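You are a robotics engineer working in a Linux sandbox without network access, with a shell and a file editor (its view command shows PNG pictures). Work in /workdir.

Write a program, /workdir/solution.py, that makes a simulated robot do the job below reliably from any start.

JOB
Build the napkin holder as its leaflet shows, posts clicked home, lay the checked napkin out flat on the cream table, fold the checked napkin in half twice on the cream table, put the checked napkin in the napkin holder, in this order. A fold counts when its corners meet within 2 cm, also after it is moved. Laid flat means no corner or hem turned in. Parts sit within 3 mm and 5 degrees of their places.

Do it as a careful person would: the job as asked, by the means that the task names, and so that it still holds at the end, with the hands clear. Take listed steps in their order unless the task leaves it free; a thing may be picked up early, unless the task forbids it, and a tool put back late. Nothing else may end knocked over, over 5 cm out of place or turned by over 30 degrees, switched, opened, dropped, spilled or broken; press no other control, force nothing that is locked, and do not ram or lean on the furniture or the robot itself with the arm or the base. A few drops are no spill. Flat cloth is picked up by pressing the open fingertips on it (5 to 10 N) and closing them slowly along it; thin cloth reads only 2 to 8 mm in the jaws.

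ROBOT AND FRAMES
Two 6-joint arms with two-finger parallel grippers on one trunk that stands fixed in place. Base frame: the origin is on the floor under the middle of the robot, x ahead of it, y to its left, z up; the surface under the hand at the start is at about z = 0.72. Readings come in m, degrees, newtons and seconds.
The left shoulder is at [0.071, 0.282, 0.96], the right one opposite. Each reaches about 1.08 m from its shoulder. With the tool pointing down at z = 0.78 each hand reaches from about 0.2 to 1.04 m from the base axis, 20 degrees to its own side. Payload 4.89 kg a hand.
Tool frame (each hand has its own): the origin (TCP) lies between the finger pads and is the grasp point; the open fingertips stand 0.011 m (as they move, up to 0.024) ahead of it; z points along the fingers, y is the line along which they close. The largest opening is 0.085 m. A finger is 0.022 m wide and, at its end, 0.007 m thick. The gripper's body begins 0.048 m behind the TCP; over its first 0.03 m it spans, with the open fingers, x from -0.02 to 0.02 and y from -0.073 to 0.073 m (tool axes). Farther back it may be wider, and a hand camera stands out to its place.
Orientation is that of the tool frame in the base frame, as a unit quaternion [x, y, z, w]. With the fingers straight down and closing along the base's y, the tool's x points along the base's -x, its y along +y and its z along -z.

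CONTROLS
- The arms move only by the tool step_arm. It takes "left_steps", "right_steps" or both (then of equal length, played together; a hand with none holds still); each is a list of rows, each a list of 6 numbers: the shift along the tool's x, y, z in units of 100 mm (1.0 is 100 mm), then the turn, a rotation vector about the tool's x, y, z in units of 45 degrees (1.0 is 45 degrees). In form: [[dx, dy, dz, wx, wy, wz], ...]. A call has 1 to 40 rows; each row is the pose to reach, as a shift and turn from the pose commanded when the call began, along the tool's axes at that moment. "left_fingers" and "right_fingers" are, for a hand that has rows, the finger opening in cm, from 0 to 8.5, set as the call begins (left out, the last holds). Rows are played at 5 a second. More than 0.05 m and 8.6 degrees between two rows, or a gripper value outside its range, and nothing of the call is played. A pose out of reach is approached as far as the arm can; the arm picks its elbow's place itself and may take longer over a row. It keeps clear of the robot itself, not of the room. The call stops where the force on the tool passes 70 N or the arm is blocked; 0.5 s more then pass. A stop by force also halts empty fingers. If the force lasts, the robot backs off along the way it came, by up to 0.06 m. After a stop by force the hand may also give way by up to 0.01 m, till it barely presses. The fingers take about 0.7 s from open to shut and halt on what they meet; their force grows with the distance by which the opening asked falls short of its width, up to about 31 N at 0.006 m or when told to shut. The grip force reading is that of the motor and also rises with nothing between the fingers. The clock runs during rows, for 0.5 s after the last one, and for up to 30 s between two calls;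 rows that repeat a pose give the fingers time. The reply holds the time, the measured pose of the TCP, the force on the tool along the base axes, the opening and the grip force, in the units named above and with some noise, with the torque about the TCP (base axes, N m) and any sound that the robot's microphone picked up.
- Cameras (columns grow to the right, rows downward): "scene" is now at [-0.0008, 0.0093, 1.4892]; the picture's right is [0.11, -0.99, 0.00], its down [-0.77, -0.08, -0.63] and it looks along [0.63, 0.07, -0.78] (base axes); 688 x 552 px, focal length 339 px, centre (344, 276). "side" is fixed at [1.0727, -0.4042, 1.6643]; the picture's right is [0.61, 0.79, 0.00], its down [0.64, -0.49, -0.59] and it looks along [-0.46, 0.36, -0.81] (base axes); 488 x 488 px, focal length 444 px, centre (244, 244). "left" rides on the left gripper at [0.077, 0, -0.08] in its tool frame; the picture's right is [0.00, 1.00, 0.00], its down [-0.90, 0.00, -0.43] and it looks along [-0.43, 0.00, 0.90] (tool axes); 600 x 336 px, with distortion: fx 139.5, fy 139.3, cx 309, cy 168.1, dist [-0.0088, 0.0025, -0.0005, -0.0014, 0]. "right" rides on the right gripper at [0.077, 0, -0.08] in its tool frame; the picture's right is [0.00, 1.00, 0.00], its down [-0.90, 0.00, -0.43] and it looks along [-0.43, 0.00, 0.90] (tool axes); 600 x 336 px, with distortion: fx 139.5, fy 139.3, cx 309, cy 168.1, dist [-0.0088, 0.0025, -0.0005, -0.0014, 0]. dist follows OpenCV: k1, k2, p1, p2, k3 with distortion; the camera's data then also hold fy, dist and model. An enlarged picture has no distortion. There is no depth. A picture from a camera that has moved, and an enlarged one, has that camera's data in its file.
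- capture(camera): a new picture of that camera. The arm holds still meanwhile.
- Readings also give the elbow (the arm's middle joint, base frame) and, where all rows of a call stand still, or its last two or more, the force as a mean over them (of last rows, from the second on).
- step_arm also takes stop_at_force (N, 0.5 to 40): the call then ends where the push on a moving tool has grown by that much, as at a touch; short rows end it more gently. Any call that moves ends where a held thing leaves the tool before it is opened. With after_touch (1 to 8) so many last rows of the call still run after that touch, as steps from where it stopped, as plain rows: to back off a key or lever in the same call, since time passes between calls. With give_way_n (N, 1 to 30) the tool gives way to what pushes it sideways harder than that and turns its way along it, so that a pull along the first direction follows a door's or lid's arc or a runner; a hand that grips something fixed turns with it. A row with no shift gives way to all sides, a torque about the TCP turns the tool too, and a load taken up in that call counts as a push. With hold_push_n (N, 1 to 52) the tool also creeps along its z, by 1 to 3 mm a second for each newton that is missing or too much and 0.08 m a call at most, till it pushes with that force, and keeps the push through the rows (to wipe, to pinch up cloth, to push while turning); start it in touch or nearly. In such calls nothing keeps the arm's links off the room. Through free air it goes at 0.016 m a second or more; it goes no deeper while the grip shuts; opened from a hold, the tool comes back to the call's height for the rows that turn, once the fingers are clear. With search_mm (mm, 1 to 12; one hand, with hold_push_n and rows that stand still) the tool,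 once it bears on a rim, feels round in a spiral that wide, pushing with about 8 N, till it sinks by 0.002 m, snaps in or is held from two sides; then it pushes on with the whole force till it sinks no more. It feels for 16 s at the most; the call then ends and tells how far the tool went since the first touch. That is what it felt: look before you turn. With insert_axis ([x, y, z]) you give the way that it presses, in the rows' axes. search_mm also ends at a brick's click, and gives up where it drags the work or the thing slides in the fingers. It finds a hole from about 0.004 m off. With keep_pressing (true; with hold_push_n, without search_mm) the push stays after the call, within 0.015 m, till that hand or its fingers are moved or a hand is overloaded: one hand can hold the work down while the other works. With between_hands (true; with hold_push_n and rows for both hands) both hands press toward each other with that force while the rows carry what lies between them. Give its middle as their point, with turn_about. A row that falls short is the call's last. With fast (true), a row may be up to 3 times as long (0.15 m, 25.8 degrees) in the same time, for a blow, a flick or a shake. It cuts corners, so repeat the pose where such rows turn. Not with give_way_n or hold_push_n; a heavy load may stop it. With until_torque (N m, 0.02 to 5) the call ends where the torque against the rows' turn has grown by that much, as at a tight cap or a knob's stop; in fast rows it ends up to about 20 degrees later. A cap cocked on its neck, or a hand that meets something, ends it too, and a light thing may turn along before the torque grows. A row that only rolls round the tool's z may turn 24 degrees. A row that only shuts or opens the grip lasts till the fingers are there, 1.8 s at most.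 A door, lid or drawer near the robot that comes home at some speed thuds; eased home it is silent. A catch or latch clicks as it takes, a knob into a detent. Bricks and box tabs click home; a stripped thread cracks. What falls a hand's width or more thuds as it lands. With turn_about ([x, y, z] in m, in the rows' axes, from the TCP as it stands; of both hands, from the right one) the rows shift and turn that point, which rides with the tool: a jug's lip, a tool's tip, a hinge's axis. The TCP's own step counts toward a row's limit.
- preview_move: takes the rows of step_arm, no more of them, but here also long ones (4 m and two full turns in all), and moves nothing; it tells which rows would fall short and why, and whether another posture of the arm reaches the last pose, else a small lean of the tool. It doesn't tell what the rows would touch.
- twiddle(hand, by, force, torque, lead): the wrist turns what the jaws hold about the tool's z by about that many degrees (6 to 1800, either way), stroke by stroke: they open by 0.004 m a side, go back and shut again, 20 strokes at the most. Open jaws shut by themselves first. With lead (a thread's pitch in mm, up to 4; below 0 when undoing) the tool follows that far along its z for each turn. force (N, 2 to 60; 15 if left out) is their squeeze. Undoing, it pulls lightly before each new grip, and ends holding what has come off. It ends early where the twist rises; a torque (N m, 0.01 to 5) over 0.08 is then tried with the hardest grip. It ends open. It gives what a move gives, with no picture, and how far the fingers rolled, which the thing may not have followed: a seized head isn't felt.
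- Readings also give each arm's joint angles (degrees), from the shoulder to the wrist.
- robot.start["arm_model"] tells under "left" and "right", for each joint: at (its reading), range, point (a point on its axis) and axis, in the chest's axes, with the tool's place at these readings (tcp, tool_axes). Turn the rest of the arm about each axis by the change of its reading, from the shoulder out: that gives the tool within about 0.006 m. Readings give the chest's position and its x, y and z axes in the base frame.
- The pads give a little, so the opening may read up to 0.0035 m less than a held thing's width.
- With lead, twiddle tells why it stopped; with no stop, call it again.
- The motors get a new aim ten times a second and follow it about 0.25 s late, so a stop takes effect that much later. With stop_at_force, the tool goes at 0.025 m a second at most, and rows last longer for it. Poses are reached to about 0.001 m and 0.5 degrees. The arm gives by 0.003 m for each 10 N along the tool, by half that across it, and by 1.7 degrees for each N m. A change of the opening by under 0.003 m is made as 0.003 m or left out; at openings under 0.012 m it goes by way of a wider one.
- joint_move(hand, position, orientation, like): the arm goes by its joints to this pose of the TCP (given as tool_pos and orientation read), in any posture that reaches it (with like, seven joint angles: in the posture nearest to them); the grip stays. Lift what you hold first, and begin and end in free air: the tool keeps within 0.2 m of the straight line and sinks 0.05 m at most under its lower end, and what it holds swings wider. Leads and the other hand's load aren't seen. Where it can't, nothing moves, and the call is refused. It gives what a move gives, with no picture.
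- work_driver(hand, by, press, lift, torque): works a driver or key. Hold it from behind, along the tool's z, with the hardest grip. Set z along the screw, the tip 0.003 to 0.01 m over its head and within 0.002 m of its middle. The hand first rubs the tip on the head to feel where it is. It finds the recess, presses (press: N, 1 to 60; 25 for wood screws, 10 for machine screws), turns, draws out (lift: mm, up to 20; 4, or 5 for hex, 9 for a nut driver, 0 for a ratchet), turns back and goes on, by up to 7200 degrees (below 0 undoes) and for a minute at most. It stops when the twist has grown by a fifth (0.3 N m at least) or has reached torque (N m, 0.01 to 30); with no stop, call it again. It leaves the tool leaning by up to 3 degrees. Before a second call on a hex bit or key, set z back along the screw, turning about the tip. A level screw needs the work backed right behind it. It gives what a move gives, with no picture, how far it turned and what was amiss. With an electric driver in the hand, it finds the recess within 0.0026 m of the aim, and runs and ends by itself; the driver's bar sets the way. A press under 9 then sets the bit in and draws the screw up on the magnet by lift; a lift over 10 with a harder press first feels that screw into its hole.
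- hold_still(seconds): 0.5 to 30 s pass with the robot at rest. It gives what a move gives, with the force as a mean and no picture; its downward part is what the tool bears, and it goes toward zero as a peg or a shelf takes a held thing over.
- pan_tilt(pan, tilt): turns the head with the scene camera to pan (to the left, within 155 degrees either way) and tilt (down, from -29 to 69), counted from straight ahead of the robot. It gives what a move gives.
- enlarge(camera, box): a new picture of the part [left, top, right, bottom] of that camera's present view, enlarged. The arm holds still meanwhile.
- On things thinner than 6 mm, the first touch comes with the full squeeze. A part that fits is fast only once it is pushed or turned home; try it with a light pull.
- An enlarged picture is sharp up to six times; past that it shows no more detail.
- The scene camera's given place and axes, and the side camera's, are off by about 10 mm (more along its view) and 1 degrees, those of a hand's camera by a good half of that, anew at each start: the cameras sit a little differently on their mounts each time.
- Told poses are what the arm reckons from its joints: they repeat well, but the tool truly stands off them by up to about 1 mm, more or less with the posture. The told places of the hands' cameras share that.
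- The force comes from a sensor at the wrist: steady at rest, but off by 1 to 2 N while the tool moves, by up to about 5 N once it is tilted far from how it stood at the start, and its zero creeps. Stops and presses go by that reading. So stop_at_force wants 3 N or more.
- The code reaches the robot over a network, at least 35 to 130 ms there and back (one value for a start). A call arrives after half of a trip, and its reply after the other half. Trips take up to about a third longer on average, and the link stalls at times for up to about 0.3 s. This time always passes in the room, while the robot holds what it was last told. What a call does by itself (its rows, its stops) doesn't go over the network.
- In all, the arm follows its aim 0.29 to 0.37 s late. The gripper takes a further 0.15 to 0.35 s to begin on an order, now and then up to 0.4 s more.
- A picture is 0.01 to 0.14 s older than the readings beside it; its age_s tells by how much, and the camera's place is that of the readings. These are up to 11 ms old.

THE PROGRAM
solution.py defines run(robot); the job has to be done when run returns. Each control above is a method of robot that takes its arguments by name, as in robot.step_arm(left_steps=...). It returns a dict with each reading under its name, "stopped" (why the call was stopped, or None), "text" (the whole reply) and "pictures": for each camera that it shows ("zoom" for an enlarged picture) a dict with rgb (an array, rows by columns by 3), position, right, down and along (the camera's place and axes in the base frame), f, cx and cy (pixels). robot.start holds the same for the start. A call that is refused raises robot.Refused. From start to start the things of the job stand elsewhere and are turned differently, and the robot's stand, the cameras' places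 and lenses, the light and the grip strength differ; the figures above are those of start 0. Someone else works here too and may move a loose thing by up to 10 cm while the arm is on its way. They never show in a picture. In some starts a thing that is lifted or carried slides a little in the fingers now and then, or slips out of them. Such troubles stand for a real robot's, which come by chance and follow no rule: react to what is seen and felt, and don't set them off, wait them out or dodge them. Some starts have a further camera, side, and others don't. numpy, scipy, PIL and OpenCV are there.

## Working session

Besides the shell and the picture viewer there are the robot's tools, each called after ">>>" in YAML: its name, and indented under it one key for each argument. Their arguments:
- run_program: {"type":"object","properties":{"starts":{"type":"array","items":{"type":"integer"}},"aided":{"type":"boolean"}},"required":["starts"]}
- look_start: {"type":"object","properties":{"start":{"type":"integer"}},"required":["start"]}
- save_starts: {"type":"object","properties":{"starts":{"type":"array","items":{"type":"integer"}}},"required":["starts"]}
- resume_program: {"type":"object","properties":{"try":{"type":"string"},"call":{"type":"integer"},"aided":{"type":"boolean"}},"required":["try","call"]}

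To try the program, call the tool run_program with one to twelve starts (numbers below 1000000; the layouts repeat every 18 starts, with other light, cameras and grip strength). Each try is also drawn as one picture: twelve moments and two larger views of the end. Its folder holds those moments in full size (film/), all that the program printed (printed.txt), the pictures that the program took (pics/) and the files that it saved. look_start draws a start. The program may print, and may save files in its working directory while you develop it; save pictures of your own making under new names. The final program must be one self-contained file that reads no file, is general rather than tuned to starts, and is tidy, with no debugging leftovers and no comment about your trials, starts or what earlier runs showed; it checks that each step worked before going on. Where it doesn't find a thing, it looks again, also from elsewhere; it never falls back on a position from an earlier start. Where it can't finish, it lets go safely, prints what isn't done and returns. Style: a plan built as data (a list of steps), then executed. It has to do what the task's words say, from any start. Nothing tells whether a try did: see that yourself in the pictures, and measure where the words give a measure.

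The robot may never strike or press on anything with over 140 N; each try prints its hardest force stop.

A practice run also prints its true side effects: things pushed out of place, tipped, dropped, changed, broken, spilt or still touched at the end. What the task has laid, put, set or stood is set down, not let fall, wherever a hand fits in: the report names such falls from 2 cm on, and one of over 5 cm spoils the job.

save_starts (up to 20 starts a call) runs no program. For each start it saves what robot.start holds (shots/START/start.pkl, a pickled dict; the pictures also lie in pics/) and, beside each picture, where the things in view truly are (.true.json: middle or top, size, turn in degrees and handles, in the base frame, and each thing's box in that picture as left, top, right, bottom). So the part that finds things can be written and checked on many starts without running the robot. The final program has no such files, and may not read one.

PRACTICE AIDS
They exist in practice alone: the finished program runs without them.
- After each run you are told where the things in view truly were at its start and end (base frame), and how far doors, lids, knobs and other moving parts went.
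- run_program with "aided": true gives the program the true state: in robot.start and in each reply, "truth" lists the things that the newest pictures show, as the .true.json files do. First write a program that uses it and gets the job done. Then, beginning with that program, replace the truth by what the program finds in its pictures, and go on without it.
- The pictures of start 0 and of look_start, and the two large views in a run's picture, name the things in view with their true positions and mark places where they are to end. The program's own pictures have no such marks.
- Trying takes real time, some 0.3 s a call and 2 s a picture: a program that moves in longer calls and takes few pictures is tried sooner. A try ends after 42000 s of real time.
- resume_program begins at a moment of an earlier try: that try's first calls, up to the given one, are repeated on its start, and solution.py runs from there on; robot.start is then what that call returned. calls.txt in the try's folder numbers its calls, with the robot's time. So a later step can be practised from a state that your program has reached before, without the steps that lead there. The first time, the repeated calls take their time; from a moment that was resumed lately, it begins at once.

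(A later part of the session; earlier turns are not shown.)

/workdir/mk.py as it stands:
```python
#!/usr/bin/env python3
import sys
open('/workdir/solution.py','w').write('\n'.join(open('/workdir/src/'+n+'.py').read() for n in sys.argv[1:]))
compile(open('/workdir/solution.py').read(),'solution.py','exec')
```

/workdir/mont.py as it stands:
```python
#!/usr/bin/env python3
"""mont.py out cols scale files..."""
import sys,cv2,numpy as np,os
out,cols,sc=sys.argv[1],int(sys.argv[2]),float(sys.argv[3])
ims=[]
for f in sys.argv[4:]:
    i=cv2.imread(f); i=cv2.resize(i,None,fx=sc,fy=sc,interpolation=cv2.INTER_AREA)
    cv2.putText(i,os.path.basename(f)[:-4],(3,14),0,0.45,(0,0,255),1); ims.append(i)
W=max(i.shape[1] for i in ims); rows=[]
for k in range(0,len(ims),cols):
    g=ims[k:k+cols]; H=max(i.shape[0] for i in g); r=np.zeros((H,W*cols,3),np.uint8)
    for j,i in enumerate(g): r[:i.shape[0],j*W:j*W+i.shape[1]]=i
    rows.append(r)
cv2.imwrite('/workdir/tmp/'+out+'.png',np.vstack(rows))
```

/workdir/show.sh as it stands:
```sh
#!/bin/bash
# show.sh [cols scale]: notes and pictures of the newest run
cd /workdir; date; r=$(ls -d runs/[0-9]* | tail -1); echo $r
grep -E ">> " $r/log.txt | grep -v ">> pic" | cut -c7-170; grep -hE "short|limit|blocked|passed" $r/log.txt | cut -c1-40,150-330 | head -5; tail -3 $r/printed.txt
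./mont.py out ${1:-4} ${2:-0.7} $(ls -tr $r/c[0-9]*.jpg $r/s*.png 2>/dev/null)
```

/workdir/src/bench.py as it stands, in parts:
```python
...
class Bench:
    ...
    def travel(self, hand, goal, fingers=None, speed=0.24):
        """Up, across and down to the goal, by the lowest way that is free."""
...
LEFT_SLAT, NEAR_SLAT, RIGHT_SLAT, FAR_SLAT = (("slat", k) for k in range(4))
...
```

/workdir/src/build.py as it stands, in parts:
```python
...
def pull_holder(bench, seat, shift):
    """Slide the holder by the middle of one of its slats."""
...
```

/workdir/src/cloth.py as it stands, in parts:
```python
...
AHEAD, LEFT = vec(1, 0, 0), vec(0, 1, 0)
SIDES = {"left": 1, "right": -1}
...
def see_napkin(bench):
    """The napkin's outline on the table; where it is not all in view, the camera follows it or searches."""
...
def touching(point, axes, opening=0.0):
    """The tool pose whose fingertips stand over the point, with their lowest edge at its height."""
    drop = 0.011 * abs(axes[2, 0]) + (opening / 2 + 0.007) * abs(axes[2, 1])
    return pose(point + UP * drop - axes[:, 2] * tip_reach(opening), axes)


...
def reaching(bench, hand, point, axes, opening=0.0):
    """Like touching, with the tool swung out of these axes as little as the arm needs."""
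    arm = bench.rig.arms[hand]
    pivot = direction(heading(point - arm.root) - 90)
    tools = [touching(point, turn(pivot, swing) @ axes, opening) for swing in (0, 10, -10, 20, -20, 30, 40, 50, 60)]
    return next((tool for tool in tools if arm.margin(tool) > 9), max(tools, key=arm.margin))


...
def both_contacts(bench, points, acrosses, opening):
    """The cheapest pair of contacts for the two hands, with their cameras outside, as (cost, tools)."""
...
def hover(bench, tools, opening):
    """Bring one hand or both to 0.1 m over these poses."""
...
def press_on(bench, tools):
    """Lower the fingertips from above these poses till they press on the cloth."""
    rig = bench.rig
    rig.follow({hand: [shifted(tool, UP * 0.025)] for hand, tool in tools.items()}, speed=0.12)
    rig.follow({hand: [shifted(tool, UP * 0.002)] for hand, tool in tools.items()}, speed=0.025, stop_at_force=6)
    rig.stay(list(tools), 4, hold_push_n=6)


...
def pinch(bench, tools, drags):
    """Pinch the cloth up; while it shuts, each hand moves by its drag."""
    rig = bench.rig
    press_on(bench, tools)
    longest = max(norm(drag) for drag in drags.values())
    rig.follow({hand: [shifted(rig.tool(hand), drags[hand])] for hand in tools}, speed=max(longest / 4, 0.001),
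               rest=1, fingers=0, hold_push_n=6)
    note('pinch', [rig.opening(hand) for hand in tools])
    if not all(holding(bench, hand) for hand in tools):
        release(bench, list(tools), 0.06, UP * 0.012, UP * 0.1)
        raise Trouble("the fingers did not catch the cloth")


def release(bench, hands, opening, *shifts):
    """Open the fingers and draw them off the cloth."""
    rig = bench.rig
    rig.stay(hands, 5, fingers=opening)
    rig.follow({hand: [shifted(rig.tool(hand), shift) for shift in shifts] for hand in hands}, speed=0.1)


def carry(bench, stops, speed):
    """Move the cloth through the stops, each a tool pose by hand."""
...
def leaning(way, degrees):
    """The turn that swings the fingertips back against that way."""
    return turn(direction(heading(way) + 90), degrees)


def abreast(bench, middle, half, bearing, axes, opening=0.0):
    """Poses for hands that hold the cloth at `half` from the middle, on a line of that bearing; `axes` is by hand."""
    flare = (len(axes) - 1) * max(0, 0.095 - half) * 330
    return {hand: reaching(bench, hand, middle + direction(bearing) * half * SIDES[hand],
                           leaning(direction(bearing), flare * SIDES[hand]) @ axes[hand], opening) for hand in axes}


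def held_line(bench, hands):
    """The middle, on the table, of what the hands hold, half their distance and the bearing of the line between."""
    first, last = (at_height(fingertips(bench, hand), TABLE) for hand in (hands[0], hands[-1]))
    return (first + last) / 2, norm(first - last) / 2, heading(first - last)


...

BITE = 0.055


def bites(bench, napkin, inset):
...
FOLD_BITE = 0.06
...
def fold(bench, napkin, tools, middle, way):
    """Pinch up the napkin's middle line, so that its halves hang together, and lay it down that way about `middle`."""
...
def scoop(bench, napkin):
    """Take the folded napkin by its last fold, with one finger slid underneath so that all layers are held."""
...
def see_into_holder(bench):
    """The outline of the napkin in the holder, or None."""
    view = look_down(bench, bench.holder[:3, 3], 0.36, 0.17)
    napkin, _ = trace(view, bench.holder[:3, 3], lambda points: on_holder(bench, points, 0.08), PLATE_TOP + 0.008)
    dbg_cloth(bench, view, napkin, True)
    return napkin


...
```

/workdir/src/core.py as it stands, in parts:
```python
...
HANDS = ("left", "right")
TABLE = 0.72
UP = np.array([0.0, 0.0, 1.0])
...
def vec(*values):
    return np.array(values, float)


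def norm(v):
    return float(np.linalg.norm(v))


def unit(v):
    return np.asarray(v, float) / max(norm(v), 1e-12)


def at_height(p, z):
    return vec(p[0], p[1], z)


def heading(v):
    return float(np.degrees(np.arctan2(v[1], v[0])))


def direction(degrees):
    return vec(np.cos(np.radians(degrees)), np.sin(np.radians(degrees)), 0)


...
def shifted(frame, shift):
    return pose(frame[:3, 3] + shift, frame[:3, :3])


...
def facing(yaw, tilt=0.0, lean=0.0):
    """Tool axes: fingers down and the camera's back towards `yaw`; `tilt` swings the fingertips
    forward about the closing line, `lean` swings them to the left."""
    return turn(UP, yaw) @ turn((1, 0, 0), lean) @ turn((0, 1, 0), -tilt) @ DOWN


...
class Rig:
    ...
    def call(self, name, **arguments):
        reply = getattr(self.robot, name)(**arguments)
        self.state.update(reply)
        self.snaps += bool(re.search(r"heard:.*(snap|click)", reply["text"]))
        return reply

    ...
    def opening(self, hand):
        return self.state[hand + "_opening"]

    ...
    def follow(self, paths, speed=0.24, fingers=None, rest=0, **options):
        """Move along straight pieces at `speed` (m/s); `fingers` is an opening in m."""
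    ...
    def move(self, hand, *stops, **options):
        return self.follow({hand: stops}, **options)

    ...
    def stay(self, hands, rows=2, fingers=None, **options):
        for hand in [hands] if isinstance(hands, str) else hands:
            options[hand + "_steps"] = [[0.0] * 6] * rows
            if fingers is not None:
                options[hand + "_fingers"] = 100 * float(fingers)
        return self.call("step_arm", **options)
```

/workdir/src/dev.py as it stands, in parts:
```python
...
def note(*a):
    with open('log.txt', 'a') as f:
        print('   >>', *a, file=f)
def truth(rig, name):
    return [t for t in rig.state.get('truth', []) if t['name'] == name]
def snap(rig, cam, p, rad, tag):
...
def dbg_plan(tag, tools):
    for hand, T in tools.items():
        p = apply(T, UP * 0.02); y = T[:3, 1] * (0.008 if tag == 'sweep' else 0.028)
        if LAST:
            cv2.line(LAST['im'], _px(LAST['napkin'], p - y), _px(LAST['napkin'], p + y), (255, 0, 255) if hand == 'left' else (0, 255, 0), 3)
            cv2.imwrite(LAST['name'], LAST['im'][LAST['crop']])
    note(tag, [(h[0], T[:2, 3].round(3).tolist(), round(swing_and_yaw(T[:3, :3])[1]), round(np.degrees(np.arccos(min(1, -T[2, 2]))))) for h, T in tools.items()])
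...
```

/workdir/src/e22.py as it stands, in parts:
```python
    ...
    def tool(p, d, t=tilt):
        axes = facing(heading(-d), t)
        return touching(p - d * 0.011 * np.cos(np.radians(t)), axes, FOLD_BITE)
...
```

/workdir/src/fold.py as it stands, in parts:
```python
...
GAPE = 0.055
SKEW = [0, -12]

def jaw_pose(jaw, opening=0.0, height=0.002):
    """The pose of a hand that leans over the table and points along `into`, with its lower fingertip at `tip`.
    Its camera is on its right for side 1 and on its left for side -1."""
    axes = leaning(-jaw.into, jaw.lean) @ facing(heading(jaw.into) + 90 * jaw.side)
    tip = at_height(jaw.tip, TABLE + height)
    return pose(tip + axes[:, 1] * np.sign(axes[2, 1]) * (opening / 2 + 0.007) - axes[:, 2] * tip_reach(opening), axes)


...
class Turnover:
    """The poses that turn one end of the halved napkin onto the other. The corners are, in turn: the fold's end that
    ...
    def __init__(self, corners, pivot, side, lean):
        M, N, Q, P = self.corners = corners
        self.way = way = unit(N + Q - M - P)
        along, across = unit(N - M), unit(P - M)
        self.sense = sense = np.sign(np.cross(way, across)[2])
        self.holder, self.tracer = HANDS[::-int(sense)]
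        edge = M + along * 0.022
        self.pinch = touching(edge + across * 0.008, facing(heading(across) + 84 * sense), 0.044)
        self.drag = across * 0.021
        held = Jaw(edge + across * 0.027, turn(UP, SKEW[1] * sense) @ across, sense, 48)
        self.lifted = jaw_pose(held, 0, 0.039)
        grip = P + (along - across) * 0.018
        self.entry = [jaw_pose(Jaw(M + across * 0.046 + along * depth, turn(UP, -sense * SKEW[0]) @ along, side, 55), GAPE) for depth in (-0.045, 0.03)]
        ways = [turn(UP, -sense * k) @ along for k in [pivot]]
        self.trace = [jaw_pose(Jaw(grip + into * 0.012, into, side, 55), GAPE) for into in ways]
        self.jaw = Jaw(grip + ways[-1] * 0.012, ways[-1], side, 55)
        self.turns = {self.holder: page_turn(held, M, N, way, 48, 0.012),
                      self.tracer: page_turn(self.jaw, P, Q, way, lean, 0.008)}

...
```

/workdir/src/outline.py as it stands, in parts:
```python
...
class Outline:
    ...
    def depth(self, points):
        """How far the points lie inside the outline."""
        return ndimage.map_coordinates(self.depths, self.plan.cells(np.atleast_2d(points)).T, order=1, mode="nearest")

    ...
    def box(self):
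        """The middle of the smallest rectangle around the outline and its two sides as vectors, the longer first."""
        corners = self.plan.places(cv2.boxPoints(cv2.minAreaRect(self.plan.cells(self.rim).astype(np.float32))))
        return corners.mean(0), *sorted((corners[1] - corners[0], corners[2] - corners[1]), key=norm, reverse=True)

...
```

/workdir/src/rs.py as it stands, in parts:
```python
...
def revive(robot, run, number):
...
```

```bash
cd /workdir && python3 - <<'E'
s=open('src/fold.py').read()
s=s.replace("self.pinch = touching(edge + across * 0.008, facing(heading(across) + 84 * sense), 0.044)","self.pinch = touching(edge + across * 0.008, facing(heading(across) + 90 * sense, SKEW[2]), 0.044)").replace("SKEW = [0, -12]","SKEW = [0, -12, 0]")
open('src/fold.py','w').write(s)
E
SK=12,6,15 python3 tmp/r29.py "[(s,h,p,1,30) for s in (1,-1) for h in (105,90,70,50) for p in (0,20)]" | cut -c1-130
```

```text
2.0 0 (1, 90, 20, 1, 30) n=11 0.58, 0.07, [21, 2l, 0.01, 2, 0.035, 8plat]
2.0 0 (1, 90, 0, 1, 30) n=15 0.58, 0.19, [21, 3l, 0.01, 2, 0.044, 8plat]
2.0 0 (1, 70, 20, 1, 30) n=10 0.58, 0.19, [20, 2l, 0.01, 2, 0.045, 1plat]
2.0 0 (1, 70, 0, 1, 30) n=11 0.58, 0.31, [20, 3l, 0.01, 2, 0.05, 1plat]
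2.0 1 (1, 90, 20, 1, 30) n=4 0.65, 0.12, [24, 2l, 0.01, 2, 0.099, 8plat]
2.0 1 (1, 90, 0, 1, 30) n=6 0.65, 0.18, [20, 3l, 0.01, 2, 0.1, 1left]
2.0 1 (1, 105, 20, 1, 30) n=2 0.7, 0.12, [27, 8l, 0.01, 2, 0.125, 8plat]
2.0 1 (1, 105, 0, 1, 30) n=4 0.7, 0.06, [20, 3l, 0.01, 2, 0.093, 8holder]
2.0 2 (1, 90, 20, 1, 30) n=1 0.7, 0.18, [22, 8l, 0.01, 2, 0.095, 1left]
2.0 2 (1, 105, 0, 1, 30) n=1 0.75, 0.12, [20, 0r, 0.01, 2, 0.146, 1left]
1.9 2 (1, 90, 0, 1, 30) n=2 0.7, 0.18, [19, 3l, 0.01, 2, 0.095, 1left]
0.0 2 (1, 105, 20, 1, 30) n=0 0.75, 0.12, [0, 8l, 0.01, 2, 0.146, 1left]
2.0 3 (1, 90, 20, 1, 30) n=14 0.55, 0.18, [30, 2l, 0.01, 2, 0.023, 8plat]
2.0 3 (1, 90, 0, 1, 30) n=17 0.55, 0.18, [21, 3l, 0.01, 2, 0.023, 8plat]
2.0 3 (1, 70, 20, 1, 30) n=7 0.6, 0.18, [20, 2l, 0.01, 2, 0.06, 1plat]
2.0 3 (1, 105, 20, 1, 30) n=9 0.6, 0.06, [28, 2l, 0.01, 2, 0.041, 8plat]
2.0 4 (-1, 90, 20, 1, 30) n=13 0.55, -0.3, [21, 0l, 0.01, 1, 0.032, 8plat]
2.0 4 (-1, 90, 0, 1, 30) n=14 0.55, -0.3, [21, 0l, 0.01, 1, 0.032, 8plat]
2.0 4 (-1, 70, 20, 1, 30) n=14 0.55, -0.18, [21, 2r, 0.01, 2, 0.027, 1plat]
2.0 4 (-1, 105, 20, 1, 30) n=14 0.55, -0.12, [20, 8l, 0.01, 2, 0.026, 8plat]
2.0 5 (1, 90, 20, 1, 30) n=8 0.6, 0.07, [22, 2l, 0.01, 2, 0.052, 8plat]
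2.0 5 (1, 90, 0, 1, 30) n=11 0.6, 0.19, [21, 3l, 0.01, 2, 0.052, 1left]
2.0 5 (1, 70, 20, 1, 30) n=3 0.65, 0.26, [22, 2l, 0.01, 2, 0.041, 3left]
2.0 5 (1, 105, 20, 1, 30) n=4 0.65, 0.07, [28, 2l, 0.01, 2, 0.079, 8plat]
2.0 6 (1, 90, 20, 1, 30) n=5 0.6, 0.09, [23, 2l, 0.01, 2, 0.03, 1left]
2.0 6 (1, 105, 20, 1, 30) n=10 0.55, 0.09, [23, 8r, 0.01, 2, 0.023, 8plat]
2.0 6 (1, 105, 0, 1, 30) n=13 0.55, 0.09, [22, 3l, 0.01, 2, 0.023, 8plat]
1.9 6 (1, 70, 20, 1, 30) n=5 0.55, 0.15, [19, 2l, 0.01, 2, 0.026, 1plat]
1.9 7 (1, 105, 0, 1, 30) n=4 0.52, 0.09, [19, 8r, 0.01, 2, 0.02, 8plat]
1.6 7 (1, 70, 0, 1, 30) n=2 0.52, 0.15, [16, 3l, 0.01, 2, 0.015, 1plat]
1.4 7 (-1, 70, 0, 1, 30) n=2 0.52, -0.09, [14, 1r, 0.01, 2, 0.013, 1plat]
1.1 7 (1, 90, 20, 1, 30) n=2 0.52, 0.15, [29, 2l, 0.01, 2, 0.002, 1left]
2.0 8 (1, 90, 20, 1, 30) n=8 0.55, 0.14, [27, 2l, 0.01, 2, 0.02, 8plat]
2.0 8 (1, 90, 0, 1, 30) n=12 0.55, 0.14, [20, 3l, 0.01, 2, 0.02, 8plat]
2.0 8 (1, 70, 20, 1, 30) n=4 0.6, 0.2, [21, 2l, 0.01, 2, 0.036, 3left]
2.0 8 (1, 105, 20, 1, 30) n=9 0.6, 0.02, [26, 2l, 0.01, 2, 0.037, 8plat]
2.0 9 (1, 90, 20, 1, 30) n=6 0.57, 0.16, [28, 2l, 0.01, 2, 0.034, 8leaf]
2.0 9 (1, 90, 0, 1, 30) n=6 0.57, 0.16, [20, 3l, 0.01, 2, 0.038, 8plat]
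2.0 9 (1, 105, 0, 1, 30) n=5 0.57, 0.1, [22, 3l, 0.01, 2, 0.032, 8plat]
1.8 9 (1, 105, 20, 1, 30) n=2 0.52, 0.1, [18, 8r, 0.01, 2, 0.021, 8plat]
2.0 10 (-1, 90, 20, 1, 30) n=1 0.7, -0.18, [20, 8r, 0.01, 2, 0.065, 1holder]
2.0 10 (-1, 105, 0, 1, 30) n=1 0.75, -0.12, [21, 0l, 0.01, 2, 0.106, 1holder]
1.9 10 (-1, 90, 0, 1, 30) n=3 0.7, -0.18, [19, 3r, 0.01, 2, 0.065, 1holder]
-3.2 10 (1, 90, 0, 1, 30) n=0 0.7, 0.12, [17, 3l, 0.01, 2, -0.084, 1left]
2.0 11 (-1, 90, 20, 1, 30) n=1 0.7, -0.18, [20, 8r, 0.01, 2, 0.025, 1holder]
2.0 11 (-1, 105, 0, 1, 30) n=1 0.75, -0.12, [21, 0l, 0.01, 2, 0.055, 1holder]
1.9 11 (-1, 90, 0, 1, 30) n=3 0.7, -0.18, [19, 3r, 0.01, 2, 0.025, 1holder]
0.1 11 (1, 105, 0, 1, 30) n=0 0.75, 0.12, [21, 0r, 0.01, 2, -0.018, 3left]
0.9 13 (1, 90, 0, 1, 30) n=0 0.75, 0.18, [9, 0r, 0.01, 2, 0.092, 1left]
-9.0 13 (1, 90, 20, 1, 30) n=0 0.75, 0.0, [-90, 6l, 0.01, 2, 0.207, 1plat]
-9.0 13 (1, 70, 20, 1, 30) n=0 0.8, 0.0, [-90, 6l, 0.01, 2, 0.206, 0holder]
-9.0 13 (1, 70, 0, 1, 30) n=0 0.8, 0.0, [-90, 7l, 0.01, 2, 0.174, 6holder]
2.0 14 (-1, 90, 20, 1, 30) n=13 0.55, -0.3, [21, 0l, 0.01, 1, 0.032, 8plat]
2.0 14 (-1, 90, 0, 1, 30) n=16 0.55, -0.3, [21, 0l, 0.01, 1, 0.032, 8plat]
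2.0 14 (-1, 70, 20, 1, 30) n=12 0.55, -0.18, [21, 2r, 0.01, 2, 0.027, 1plat]
2.0 14 (-1, 105, 20, 1, 30) n=13 0.55, -0.12, [20, 8l, 0.01, 2, 0.026, 8plat]
1.8 15 (1, 90, 0, 1, 30) n=2 0.7, 0.14, [18, 3l, 0.01, 2, 0.033, 1left]
1.1 15 (1, 105, 0, 1, 30) n=2 0.75, 0.08, [11, 8l, 0.01, 2, 0.083, 1left]
0.9 15 (1, 90, 20, 1, 30) n=1 0.7, 0.2, [20, 0r, 0.01, 2, -0.001, 1left]
0.5 15 (-1, 90, 0, 1, 30) n=0 0.7, -0.1, [5, 8r, 0.01, 2, 0.008, 1holder]
2.0 16 (1, 90, 20, 1, 30) n=10 0.57, 0.07, [22, 2l, 0.01, 2, 0.031, 8plat]
2.0 16 (1, 90, 0, 1, 30) n=12 0.57, 0.19, [21, 3l, 0.01, 2, 0.04, 8plat]
2.0 16 (1, 70, 20, 1, 30) n=11 0.57, 0.19, [21, 2l, 0.01, 2, 0.027, 8leaf]
2.0 16 (1, 105, 20, 1, 30) n=9 0.57, 0.01, [25, 2l, 0.01, 2, 0.021, 8plat]
```

```bash
cd /workdir && grep -n "def pull_holder" -A32 src/build.py && grep -n "def check_holder" -A22 src/build.py && grep -n "def tip_reach" -A6 src/*.py | head -12; sed -n 1,22p src/e24.py
```

```text
346:def pull_holder(bench, seat, shift):
347-    """Slide the holder by the middle of one of its slats."""
348-    check_holder(bench)
349-    frame = bench.holder @ SEATS[seat]
350-    blocks = bench.blocks()[:3]
351-    cost, hand, grip, tool, _ = best_leg(*[{key: hold for key, hold in holds(bench, SLAT, place, blocks).items() if key[1].centred}
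352-                                           for place in (frame, shifted(frame, shift))])
353-    if cost == np.inf:
354-        raise Trouble("no hand reaches the holder's side")
355-    bench.take_over(hand)
356-    bench.travel(hand, shifted(tool, UP * 0.06), fingers=grip.width + PLAY)
357-    close_on(bench, hand, grip, tool)
358-    start = bench.rig.place(hand)
359-    bench.rig.nudge(hand, shift, speed=0.06)
360-    bench.holder = shifted(bench.holder, at_height(bench.rig.place(hand) - start, 0))
361-    let_go(bench, hand, grip)
362-    check_holder(bench)
363-    press_home(bench, seat)
364-
365-
366-def fit_part(bench, seat):
367-    """Carry a part to the seat, with new grips on the way if need be, and press it home."""
368-    shape = POST if seat[0] == "post" else SLAT
369-    for _ in range(7):
370-        if seat in bench.fitted:
371-            return press_home(bench, seat)
372-        goal = bench.holder @ SEATS[seat]
373-        ease = min((cost for cost, _ in holds(bench, shape, goal, bench.blocks()).values()), default=np.inf)
374-        leeway = inside(bench.table, apply(bench.holder, SLAB.corners)).min() - 0.02
375-        if ease > 1.2 and NEAR_SLAT in bench.fitted and leeway > 0.03:
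376-            pull_holder(bench, NEAR_SLAT, -bench.holder[:3, 0] * min(leeway, 0.15))
377-            continue
378-        options = [(route(bench, part, goal), part) for part in bench.loose if part.shape is shape]
86:def check_holder(bench, hand=None):
87-    """Look at the holder from above, and search for it if it has been moved."""
88-    for _ in range(2):
89-        view = bench.view(hand or bench.nearer_hand(bench.holder[:3, 3]), holder_box(bench), 0.36)
90-        if track_holder(bench, [view], 0.02):
91-            return view
92-        locate_plate(bench)
93-    raise Trouble("the holder does not show clearly")
94-
95-
96-@functools.cache
97-def holder_shape(seats):
98-    boxes = list(PLATE.boxes)
99-    for seat in seats:
100-        frame, shape = SEATS[seat], POST if seat[0] == "post" else SLAT
101-        boxes += list(np.c_[apply(frame, shape.boxes[:, :3]), shape.boxes[:, 3:] @ np.abs(frame[:3, :3]).T])
102-    return Shape(boxes)
103-
104-
105-def take_stock(bench):
106-    """Find the holder and all loose parts anew, from as many places as it takes."""
107-    bench.loose = []
108-    check_holder(bench, "right")
src/cl0.py:49:def tip_reach(o):
src/cl0.py-50-    return float(np.interp(o, [0, .02, .035, .045, .06, .07, .08, .085], [.024, .0242, .0235, .022, .019, .016, .0128, .011]))
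src/cl0.py-51-def pinch(rig, frames, opening=0.06, push=6, rows=4):
src/cl0.py-52-    tcp = {h: shifted(F, -F[:3, 2] * tip_reach(opening)) for h, F in frames.items()}
src/cl0.py-53-    rig.follow({h: [shifted(F, UP * 0.09), shifted(F, UP * 0.007)] for h, F in tcp.items()}, fingers=opening)
src/cl0.py-54-    rig.stay(list(frames), 5, hold_push_n=push)
src/cl0.py-55-    rig.stay(list(frames), rows, fingers=0, hold_push_n=push)
--
src/fit.py:142:def tip_reach(opening):
src/fit.py-143-    """How far the fingertips stand ahead of the TCP."""
src/fit.py-144-    return float(np.interp(opening, (0.02, 0.035, 0.045, 0.06, 0.07, 0.085), (TIP, 0.0235, 0.022, 0.019, 0.016, 0.011)))
src/fit.py-145-
def slide_napkin(bench, napkin, shift):
    rig = bench.rig; A, B, C, D = named(napkin.corners)
    pts = dict(right=A + vec(0.05, -0.04, 0), left=B + vec(-0.05, -0.04, 0))
    tools = dict(right=touching(pts['right'], facing(0), 0.04), left=touching(pts['left'], facing(0, 25), 0.04))
    tools['left'] = touching(pts['left'], facing(100, 0, -20), 0.0)
    tools['left'] = touching(pts['left'], facing(90, -20), 0.04)
    for h in ('left', 'right'): bench.travel(h, shifted(tools[h], UP * 0.1), fingers=0.04)
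    press_on(bench, tools)
    rig.follow({h: [shifted(rig.tool(h), shift)] for h in HANDS}, speed=0.05, hold_push_n=4)
    rig.follow({h: [shifted(rig.tool(h), UP * 0.1 + LEFT * 0.0)] for h in HANDS}, speed=0.1)
    bench.napkin = bench.napkin + shift
    return see_napkin(bench)
def shut(bench, hand):
    bench.rig.stay(hand, 5, fingers=0); tight(bench, [hand])
def withdraw(bench, opening=0.022):
    rig = bench.rig
    low = {h: rig.tool(h)[:3, 1] * -np.sign(rig.tool(h)[2, 1]) for h in HANDS}
    rig.follow({h: [shifted(rig.tool(h), -low[h] * 0.004)] for h in HANDS}, fingers=opening, rest=4)
    back = {h: -unit(at_height(rig.tool(h)[:3, 2], 0)) for h in HANDS}
    rig.follow({h: [shifted(rig.tool(h), back[h] * 0.045 + UP * 0.003), shifted(rig.tool(h), back[h] * 0.07 + UP * 0.1)] for h in HANDS}, speed=0.06)
def first_fold(bench, napkin):
    rig = bench.rig; p = First(napkin.corners)
```

```bash
cd /workdir && sed -i 's/^SKEW = .*/SKEW = [12, 6, 0]/' src/fold.py && cat > src/e25.py <<'E'
def shots(bench, tag, hands=HANDS, box=(195, 90, 425, 280)):
    for h in hands:
        pic = bench.rig.call('enlarge', camera=h, box=list(box))['pictures']['zoom']
        cv2.imwrite(f's{bench.rig.n:03d}{h[0]}_{tag}.png', pic['rgb'][:, 60:-60, ::-1])
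def tight(bench, hands, **k):
    for _ in range(3):
        if all(bench.rig.state[h + '_gripper_force'] > 12 for h in hands): break
        bench.rig.stay(hands, 2, **k)
    note('tight', [(bench.rig.opening(h), bench.rig.state[h + '_gripper_force']) for h in hands])
def named(corners):
    "near left, far left, far right, near right"
    c = corners - corners.mean(0); return [at_height(corners[np.argmax(c @ vec(x, y, 0))], TABLE) for x, y in ((-1, 1), (1, 1), (1, -1), (-1, -1))]
def true_corners(bench):
    c = np.array(truth(bench.rig, 'checked napkin')[0]['own_corners']); note('true', (c - (0, 0, TABLE)).round(4).tolist()); return c
SHALLOW = ((-0.17, 0.18, 0), (-0.16, 0.15, 0), (-0.065, 0.112, 0), (0.02, 0.028, 20), (0.05, 0.008, 35))
def fold1(bench, napkin, middle, short=0.016):
    rig = bench.rig; hands = list(HANDS); way = -AHEAD
    A, B, C, D = named(napkin.corners)
    ends = [(A + B) / 2 + unit(B - A) * short / 2, (D + C) / 2 + unit(C - D) * short / 2]; inward = unit(ends[1] - ends[0]) * 0.03
    tools = both_contacts(bench, (ends[0] + inward, ends[1] - inward), [unit(B - A), unit(C - D)], FOLD_BITE)[1]
    dbg_plan('fold', tools)
    hover(bench, tools, FOLD_BITE)
    pinch(bench, tools, {hand: np.zeros(3) for hand in hands}); tight(bench, hands, hold_push_n=6)
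    start, half, bearing = held_line(bench, hands)
    axes = {h: facing(-90 * SIDES[h]) for h in hands}
    carry(bench, [abreast(bench, start + UP * 0.19, half, bearing, axes)], 0.12)
    rig.follow({h: [shifted(rig.tool(h), direction(bearing) * side * 0.012)] for h, side in SIDES.items()}, speed=0.02, stop_at_force=3)
    note('span', half, held_line(bench, hands)[1]); half = max(half, held_line(bench, hands)[1] - 0.003)
    carry(bench, [abreast(bench, middle + way * s + UP * z, half, 90, {h: leaning(way, lean) @ axes[h] for h in hands}) for s, z, lean in ((-0.17, 0.19, 0),) + SHALLOW], 0.1)
    release(bench, hands, 0.02, way * 0.035 + UP * 0.02, way * 0.05 + UP * 0.1)
    bench.napkin = middle
    return see_napkin(bench)
def adjust(bench, tops, shifts):
    rig = bench.rig
    tools = {h: touching(at_height(tops[h], TABLE + 0.003) + vec(-0.04, -0.045 * SIDES[h], 0), facing(0), 0.03) for h in HANDS}
    hover(bench, tools, 0.03)
    rig.follow({hand: [shifted(tool, UP * 0.02)] for hand, tool in tools.items()}, speed=0.12)
    rig.follow({hand: [shifted(tool, UP * 0.002)] for hand, tool in tools.items()}, speed=0.025, stop_at_force=4)
    rig.stay(HANDS, 4, hold_push_n=3)
    rig.follow({h: [shifted(rig.tool(h), at_height(shifts[h], 0))] for h in HANDS}, speed=0.015, hold_push_n=3, rest=1)
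    rig.follow({h: [shifted(rig.tool(h), UP * 0.08)] for h in HANDS}, speed=0.1)
    return see_napkin(bench)
def fold2(bench, corners, pivot=10, lean=30):
    rig = bench.rig; p = Turnover(corners, pivot, np.sign(np.cross(corners[1] - corners[0], corners[3] - corners[0])[2]), lean)
    a, t = p.holder, p.tracer
    hover(bench, {a: p.pinch}, 0.044)
    pinch(bench, {a: p.pinch}, {a: p.drag}); tight(bench, [a], hold_push_n=6)
    rig.move(a, p.lifted, speed=0.05)
    bench.travel(t, shifted(p.entry[0], UP * 0.08 - p.way * 0.04), fingers=GAPE)
    rig.move(t, shifted(p.entry[0], UP * 0.012), p.entry[0], speed=0.06, stop_at_force=6)
    shots(bench, 'before', [t])
    rig.move(t, p.entry[1], speed=0.04, stop_at_force=6)
    shots(bench, 'under', [t])
    rig.move(t, *p.trace, speed=0.04)
    shots(bench, 'traced', [t])
    rig.stay(t, 3, fingers=0.03); rig.move(t, jaw_pose(p.jaw, 0.03), speed=0.05)
    rig.stay(t, 5, fingers=0); tight(bench, [t])
    shots(bench, 'shut', [t])
    stops = [{h: p.turns[h][k] for h in HANDS} for k in range(18)]
    carry(bench, stops[:8], 0.12); snap(rig, 'scene', sum(corners) / 4 + UP * 0.06, 0.2, 'up')
    carry(bench, stops[8:], 0.12)
    shots(bench, 'down'); true_corners(bench)
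    low = {h: rig.tool(h)[:3, 1] * -np.sign(rig.tool(h)[2, 1]) for h in HANDS}
    rig.follow({h: [shifted(rig.tool(h), -low[h] * 0.004)] for h in HANDS}, fingers=0.022, rest=4)
    back = {h: -unit(at_height(rig.tool(h)[:3, 2], 0)) for h in HANDS}
    rig.follow({h: [shifted(rig.tool(h), back[h] * 0.045 + UP * 0.003), shifted(rig.tool(h), back[h] * 0.07 + UP * 0.1)] for h in HANDS}, speed=0.06)
    bench.napkin = sum(corners) / 4 + p.way * 0.083
    return see_napkin(bench)
def stow(bench, napkin):
    rig = bench.rig
    out = scoop(bench, napkin); tight(bench, ['right'])
    def stops(origin, way, steps):
        return [{"right": reaching(bench, "right", origin + way * s + UP * z, leaning(way, lean) @ facing(heading(way) + 90))} for s, z, lean in steps]
    carry(bench, stops(held_line(bench, ["right"])[0], out, ((0.02, 0.07, 40),)), 0.08)
    way, H = -bench.holder[:3, 1], at_height(bench.holder[:3, 3], TABLE)
    carry(bench, stops(H, way, ((-0.24, 0.085, 40), (-0.1, 0.085, 40), (-0.06, 0.06, 40), (-0.02, 0.028, 40))), 0.08)
    snap(rig, 'scene', H, 0.22, 'over')
    carry(bench, stops(H, way, ((0.03, 0.018, 32), (0.066, 0.017, 20))), 0.05)
    shots(bench, 'in', ['right']); true_corners(bench)
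    release(bench, ["right"], 0.02, way * 0.018 + UP * 0.04, way * 0.018 + UP * 0.12)
    see_into_holder(bench); true_corners(bench)
def run(robot):
    bench = revive(robot, '032_start28', 74)
    pull_holder(bench, RIGHT_SLAT, -LEFT * 0.35)
    napkin = see_napkin(bench); c = true_corners(bench)
    order = [int(np.argmin(np.linalg.norm(c - p, axis=1))) for p in named(c)]
    napkin = fold1(bench, napkin, vec(0.715, -0.16, TABLE))
    A, B, C, D = true_corners(bench)[order]
    ideal = lambda low, top: low - top if norm(low - top) < 0.035 else vec(0.016, 0, 0)
    napkin = adjust(bench, dict(left=B, right=C), dict(left=ideal(A, B), right=ideal(D, C)))
    A, B, C, D = true_corners(bench)[order]
    middle, long, short = napkin.box(); middle = at_height(middle, TABLE)
    w, f = long * np.sign(long[1]) / 2, short * np.sign(short[0]) / 2
    def rim(p, d):
        s = np.arange(0, 0.2, 0.001); return p + d * s[np.argmax(napkin.depth(p + np.outer(s, d)) < 0)]
    def corner(i, j):
        p = middle + w * i * 0.8 + f * j * 0.6
        return rim(p, unit(w) * i) + rim(p, unit(f) * j) - p
    corners = [corner(-1, -1), corner(1, -1), corner(1, 1), corner(-1, 1)]; note('corners', np.array(corners).round(4).tolist())
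    napkin = fold2(bench, corners); true_corners(bench)
    stow(bench, napkin)
E
./mk.py core eye fit find outline bench build cloth dev rs fold e25
```

```text
(no output)
```

>>> resume_program:
  try: "032_start28"
  call: 514
  aided: true

```text
start 28: the program crashed; ended at 1233 s after 54 calls; force stops 0; side effects: none; picture: runs/049_start28/film.png
truly, at the start (base frame, m): oak slat middle [0.68, -0.293, 0.736], turned -88.0 degrees; oak slat middle [0.626, -0.261, 0.736], turned -96.0 degrees; oak slat middle [0.819, -0.468, 0.736], turned -6.0 degrees; oak slat middle [0.829, -0.65, 0.736], turned -43.0 degrees; grooved post middle [0.691, -0.556, 0.735], turned -12.0 degrees; grooved post middle [0.809, -0.534, 0.735], turned -86.0 degrees; grooved post middle [0.64, -0.457, 0.735], turned 176.0 degrees; grooved post middle [0.655, -0.703, 0.735], turned 157.0 degrees; checked napkin middle [0.83, 0.104, 0.741], its own corners [[0.788, 0.104, 0.735], [0.884, 0.021, 0.722], [0.775, 0.104, 0.765], [0.743, 0.212, 0.721]], 16% lying open; cream table top [0.935, -0.62, 0.72], turned -90.0 degrees; napkin holder top [0.84, -0.305, 0.732], turned -90.0 degrees
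truly, at the end (base frame, m): oak slat middle [0.843, -0.841, 0.76], turned 1.0 degrees; oak slat middle [0.839, -0.621, 0.76], turned 1.0 degrees; oak slat middle [0.951, -0.728, 0.76], turned -89.0 degrees; oak slat middle [0.732, -0.732, 0.76], turned -89.0 degrees; grooved post middle [0.733, -0.843, 0.756], turned -89.0 degrees; grooved post middle [0.953, -0.839, 0.756], turned -179.0 degrees; grooved post middle [0.95, -0.619, 0.756], turned -179.0 degrees; grooved post middle [0.73, -0.623, 0.756], turned 90.0 degrees; checked napkin middle [0.727, -0.16, 0.724], its own corners [[0.79, 0.012, 0.725], [0.78, 0.013, 0.721], [0.822, -0.317, 0.723], [0.813, -0.319, 0.724]], 48% lying open; cream table top [0.935, -0.62, 0.72], turned -90.0 degrees; napkin holder top [0.841, -0.731, 0.732], turned -89.0 degrees
Traceback (most recent call last):
  File "solution.py", line 2252, in run
    napkin = fold2(bench, corners); true_corners(bench)
  File "solution.py", line 2198, in fold2
    hover(bench, {a: p.pinch}, 0.044)
    ~~~~~^^^^^^^^^^^^^^^^^^^^^^^^^^^^
  File "solution.py", line 1610, in hover
    bench.travel(hand, shifted(tool, UP * 0.1), fingers=opening)
    ~~~~~~~~~~~~^^^^^^^^^^^^^^^^^^^^^^^^^^^^^^^^^^^^^^^^^^^^^^^^
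  File "solution.py", line 884, in travel
    raise Trouble(f"no free way for the {hand} hand")
<run_path>.Trouble: no free way for the left hand
```

```bash
cd /workdir && ./show.sh 3 0.9
```

```text
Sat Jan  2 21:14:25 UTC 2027
runs/049_start28
holder [-0.8944  0.522 ] 1.0 0.93
holder [-0.2839  1.762 ] 1.4 0.92
press -0.2
press -0.2
cloth 3 #20 a=1.010 box=0.338x0.335 gap=0.005 sq=1 open=0.97 top=0.738  d=[323, 326, 329, 329, 469, 456] z=[9, 18, 1, 1]
true [[0.961, 0.162, 0.009], [0.638, 0.147, 0.018], [0.639, -0.179, 0.001], [0.968, -0.167, 0.001]]
fold [('l', [0.804, 0.128], -87, 0), ('r', [0.814, -0.143], 93, 0)]
pinch [0.0024, 0.0096]
tight [(0.0024, 5.4), (0.0096, 27.2)]
span 0.1349263115107783 0.1421536582848664
cloth 4 #39 a=0.493 box=0.340x0.166 open=0.48 top=0.744  d=[12, 332, 10, 331, 329, 333] z=[4, 1, 4, 4]
true [[0.802, 0.008, 0.004], [0.791, 0.01, 0.001], [0.812, -0.321, 0.004], [0.802, -0.323, 0.004]]
cloth 5 #51 a=0.493 box=0.339x0.167 open=0.48 top=0.744  d=[11, 333, 9, 332, 331, 334] z=[5, 1, 3, 4]
true [[0.79, 0.012, 0.005], [0.78, 0.013, 0.001], [0.822, -0.317, 0.003], [0.813, -0.319, 0.004]]
corners [[0.6588, -0.3369, 0.72], [0.6334, 0.0027, 0.72], [0.7908, 0.0162, 0.72], [0.826, -0.3205, 0.72]]
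  File "solution.py", line 884, in travel
    raise Trouble(f"no free way for the {hand} hand")
<run_path>.Trouble: no free way for the left hand
```

View /workdir/tmp/out.png

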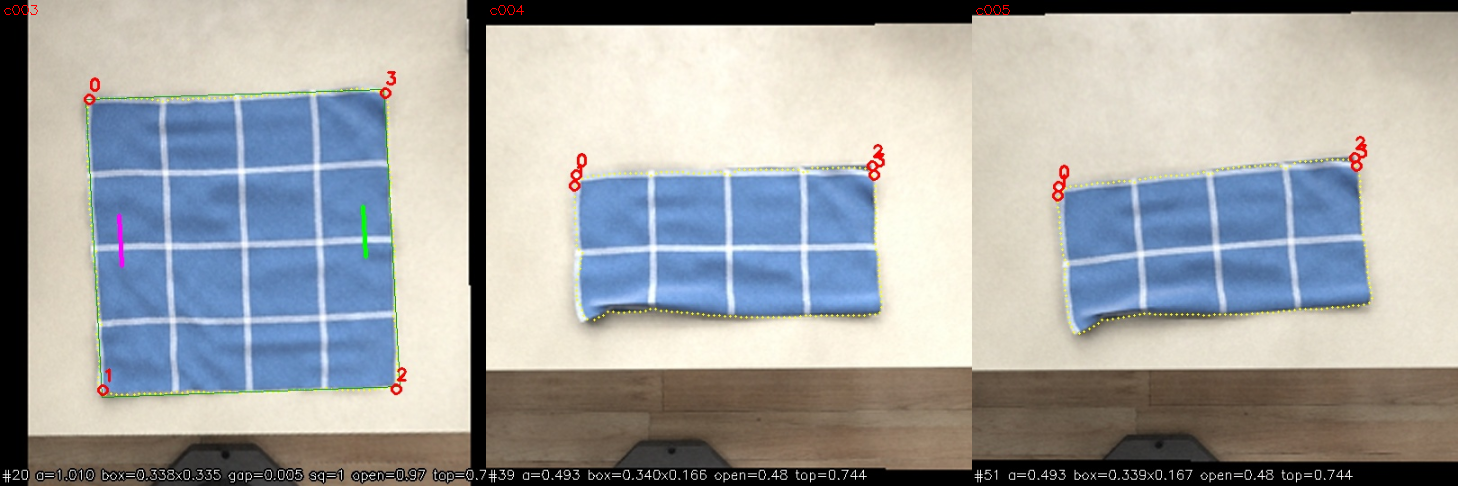

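```bash
cd /workdir
sed -i 's/^SKEW = .*/SKEW = [12, 6, 20]/' src/fold.py && python3 - <<'E'
s=open('src/e25.py').read()
s=s.replace("short=0.016","short=0.011")
a=s.index("    ideal = lambda"); b=s.index("    middle, long, short = napkin.box()")
s=s[:a]+s[b:]
s=s.replace("vec(0.715, -0.16, TABLE)","vec(0.705, -0.15, TABLE)")
s=s.replace("def run(robot):","def run(robot):\n    globals()['PUSH'] = 9")
open('src/e25.py','w').write(s)
s=open('src/cloth.py').read()
s=s.replace("rig.stay(list(tools), 4, hold_push_n=6)","rig.stay(list(tools), 4, hold_push_n=PUSH)").replace("rest=1, fingers=0, hold_push_n=6)","rest=1, fingers=0, hold_push_n=PUSH)").replace("BITE = 0.055\n","BITE = 0.055\nPUSH = 6\n",1)
open('src/cloth.py','w').write(s)
E
./mk.py core eye fit find outline bench build cloth dev rs fold e25
```

```text
(no output)
```

>>> resume_program:
  try: "032_start28"
  call: 514
  aided: true

```text
start 28: the program crashed; ended at 1245 s after 60 calls; force stops 0; side effects: nh napkin is still touched; picture: runs/050_start28/film.png
truly, at the start (base frame, m): oak slat middle [0.68, -0.293, 0.736], turned -88.0 degrees; oak slat middle [0.626, -0.261, 0.736], turned -96.0 degrees; oak slat middle [0.819, -0.468, 0.736], turned -6.0 degrees; oak slat middle [0.829, -0.65, 0.736], turned -43.0 degrees; grooved post middle [0.691, -0.556, 0.735], turned -12.0 degrees; grooved post middle [0.809, -0.534, 0.735], turned -86.0 degrees; grooved post middle [0.64, -0.457, 0.735], turned 176.0 degrees; grooved post middle [0.655, -0.703, 0.735], turned 157.0 degrees; checked napkin middle [0.83, 0.104, 0.741], its own corners [[0.788, 0.104, 0.735], [0.884, 0.021, 0.722], [0.775, 0.104, 0.765], [0.743, 0.212, 0.721]], 16% lying open; cream table top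 [0.935, -0.62, 0.72], turned -90.0 degrees; napkin holder top [0.84, -0.305, 0.732], turned -90.0 degrees
truly, at the end (base frame, m): oak slat middle [0.842, -0.842, 0.76], turned 2.0 degrees; oak slat middle [0.836, -0.621, 0.76], turned 1.0 degrees; oak slat middle [0.949, -0.727, 0.76], turned -88.0 degrees; oak slat middle [0.73, -0.734, 0.76], turned -89.0 degrees; grooved post middle [0.733, -0.844, 0.756], turned -88.0 degrees; grooved post middle [0.952, -0.838, 0.756], turned -179.0 degrees; grooved post middle [0.946, -0.618, 0.756], turned -178.0 degrees; grooved post middle [0.727, -0.624, 0.756], turned 90.0 degrees; checked napkin middle [0.706, -0.121, 0.747], its own corners [[0.783, 0.014, 0.731], [0.806, -0.009, 0.721], [0.752, -0.203, 0.733], [0.742, -0.201, 0.754]], 32% lying open; cream table top [0.935, -0.62, 0.72], turned -90.0 degrees; napkin holder top [0.84, -0.731, 0.732], turned -88.0 degrees; napkin holder leaflet middle [1.095, -0.474, 0.853], turned -93.0 degrees
Traceback (most recent call last):
  File "solution.py", line 2251, in run
    napkin = fold2(bench, corners); true_corners(bench)
  File "solution.py", line 2213, in fold2
    carry(bench, stops[:8], 0.12); snap(rig, 'scene', sum(corners) / 4 + UP * 0.06, 0.2, 'up')
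    ~~~~~^^^^^^^^^^^^^^^^^^^^^^^^
  File "solution.py", line 1661, in carry
    raise Trouble("the cloth has slipped from the fingers")
<run_path>.Trouble: the cloth has slipped from the fingers
```

```bash
cd /workdir && ./show.sh 4 0.8
```

```text
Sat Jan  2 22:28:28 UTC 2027
runs/050_start28
holder [-0.8923  0.4124] 1.0 0.94
holder [-1.4885  1.5447] 1.9 0.91
press -0.1
press -0.2
cloth 3 #20 a=1.013 box=0.338x0.336 gap=0.005 sq=1 open=0.97 top=0.738  d=[323, 326, 329, 329, 469, 456] z=[9, 18, 1, 1]
true [[0.961, 0.162, 0.009], [0.638, 0.147, 0.018], [0.639, -0.179, 0.001], [0.968, -0.167, 0.001]]
fold [('l', [0.8, 0.127], -87, 0), ('r', [0.812, -0.143], 93, 0)]
pinch [0.0029, 0.004]
tight [(0.0029, 5.3), (0.004, 3.1)]
span 0.13530289156352318 0.14328231956443527
cloth 4 #39 a=0.510 box=0.353x0.169 open=0.51 top=0.739  d=[35, 332, 19, 334, 353, 313] z=[11, 1, 4, 3]
true [[0.779, 0.025, 0.011], [0.805, 0.004, 0.001], [0.792, -0.328, 0.004], [0.794, -0.309, 0.003]]
corners [[0.6306, -0.3185, 0.72], [0.6398, 0.0208, 0.72], [0.8051, 0.0248, 0.72], [0.7935, -0.3285, 0.72]]
pinch [0.0104]
tight [(0.0104, 27.7)]
tight [(0.0, 22.1)]
  File "solution.py", line 1661, in carry
    raise Trouble("the cloth has slipped from the fingers")
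<run_path>.Trouble: the cloth has slipped from the fingers
```

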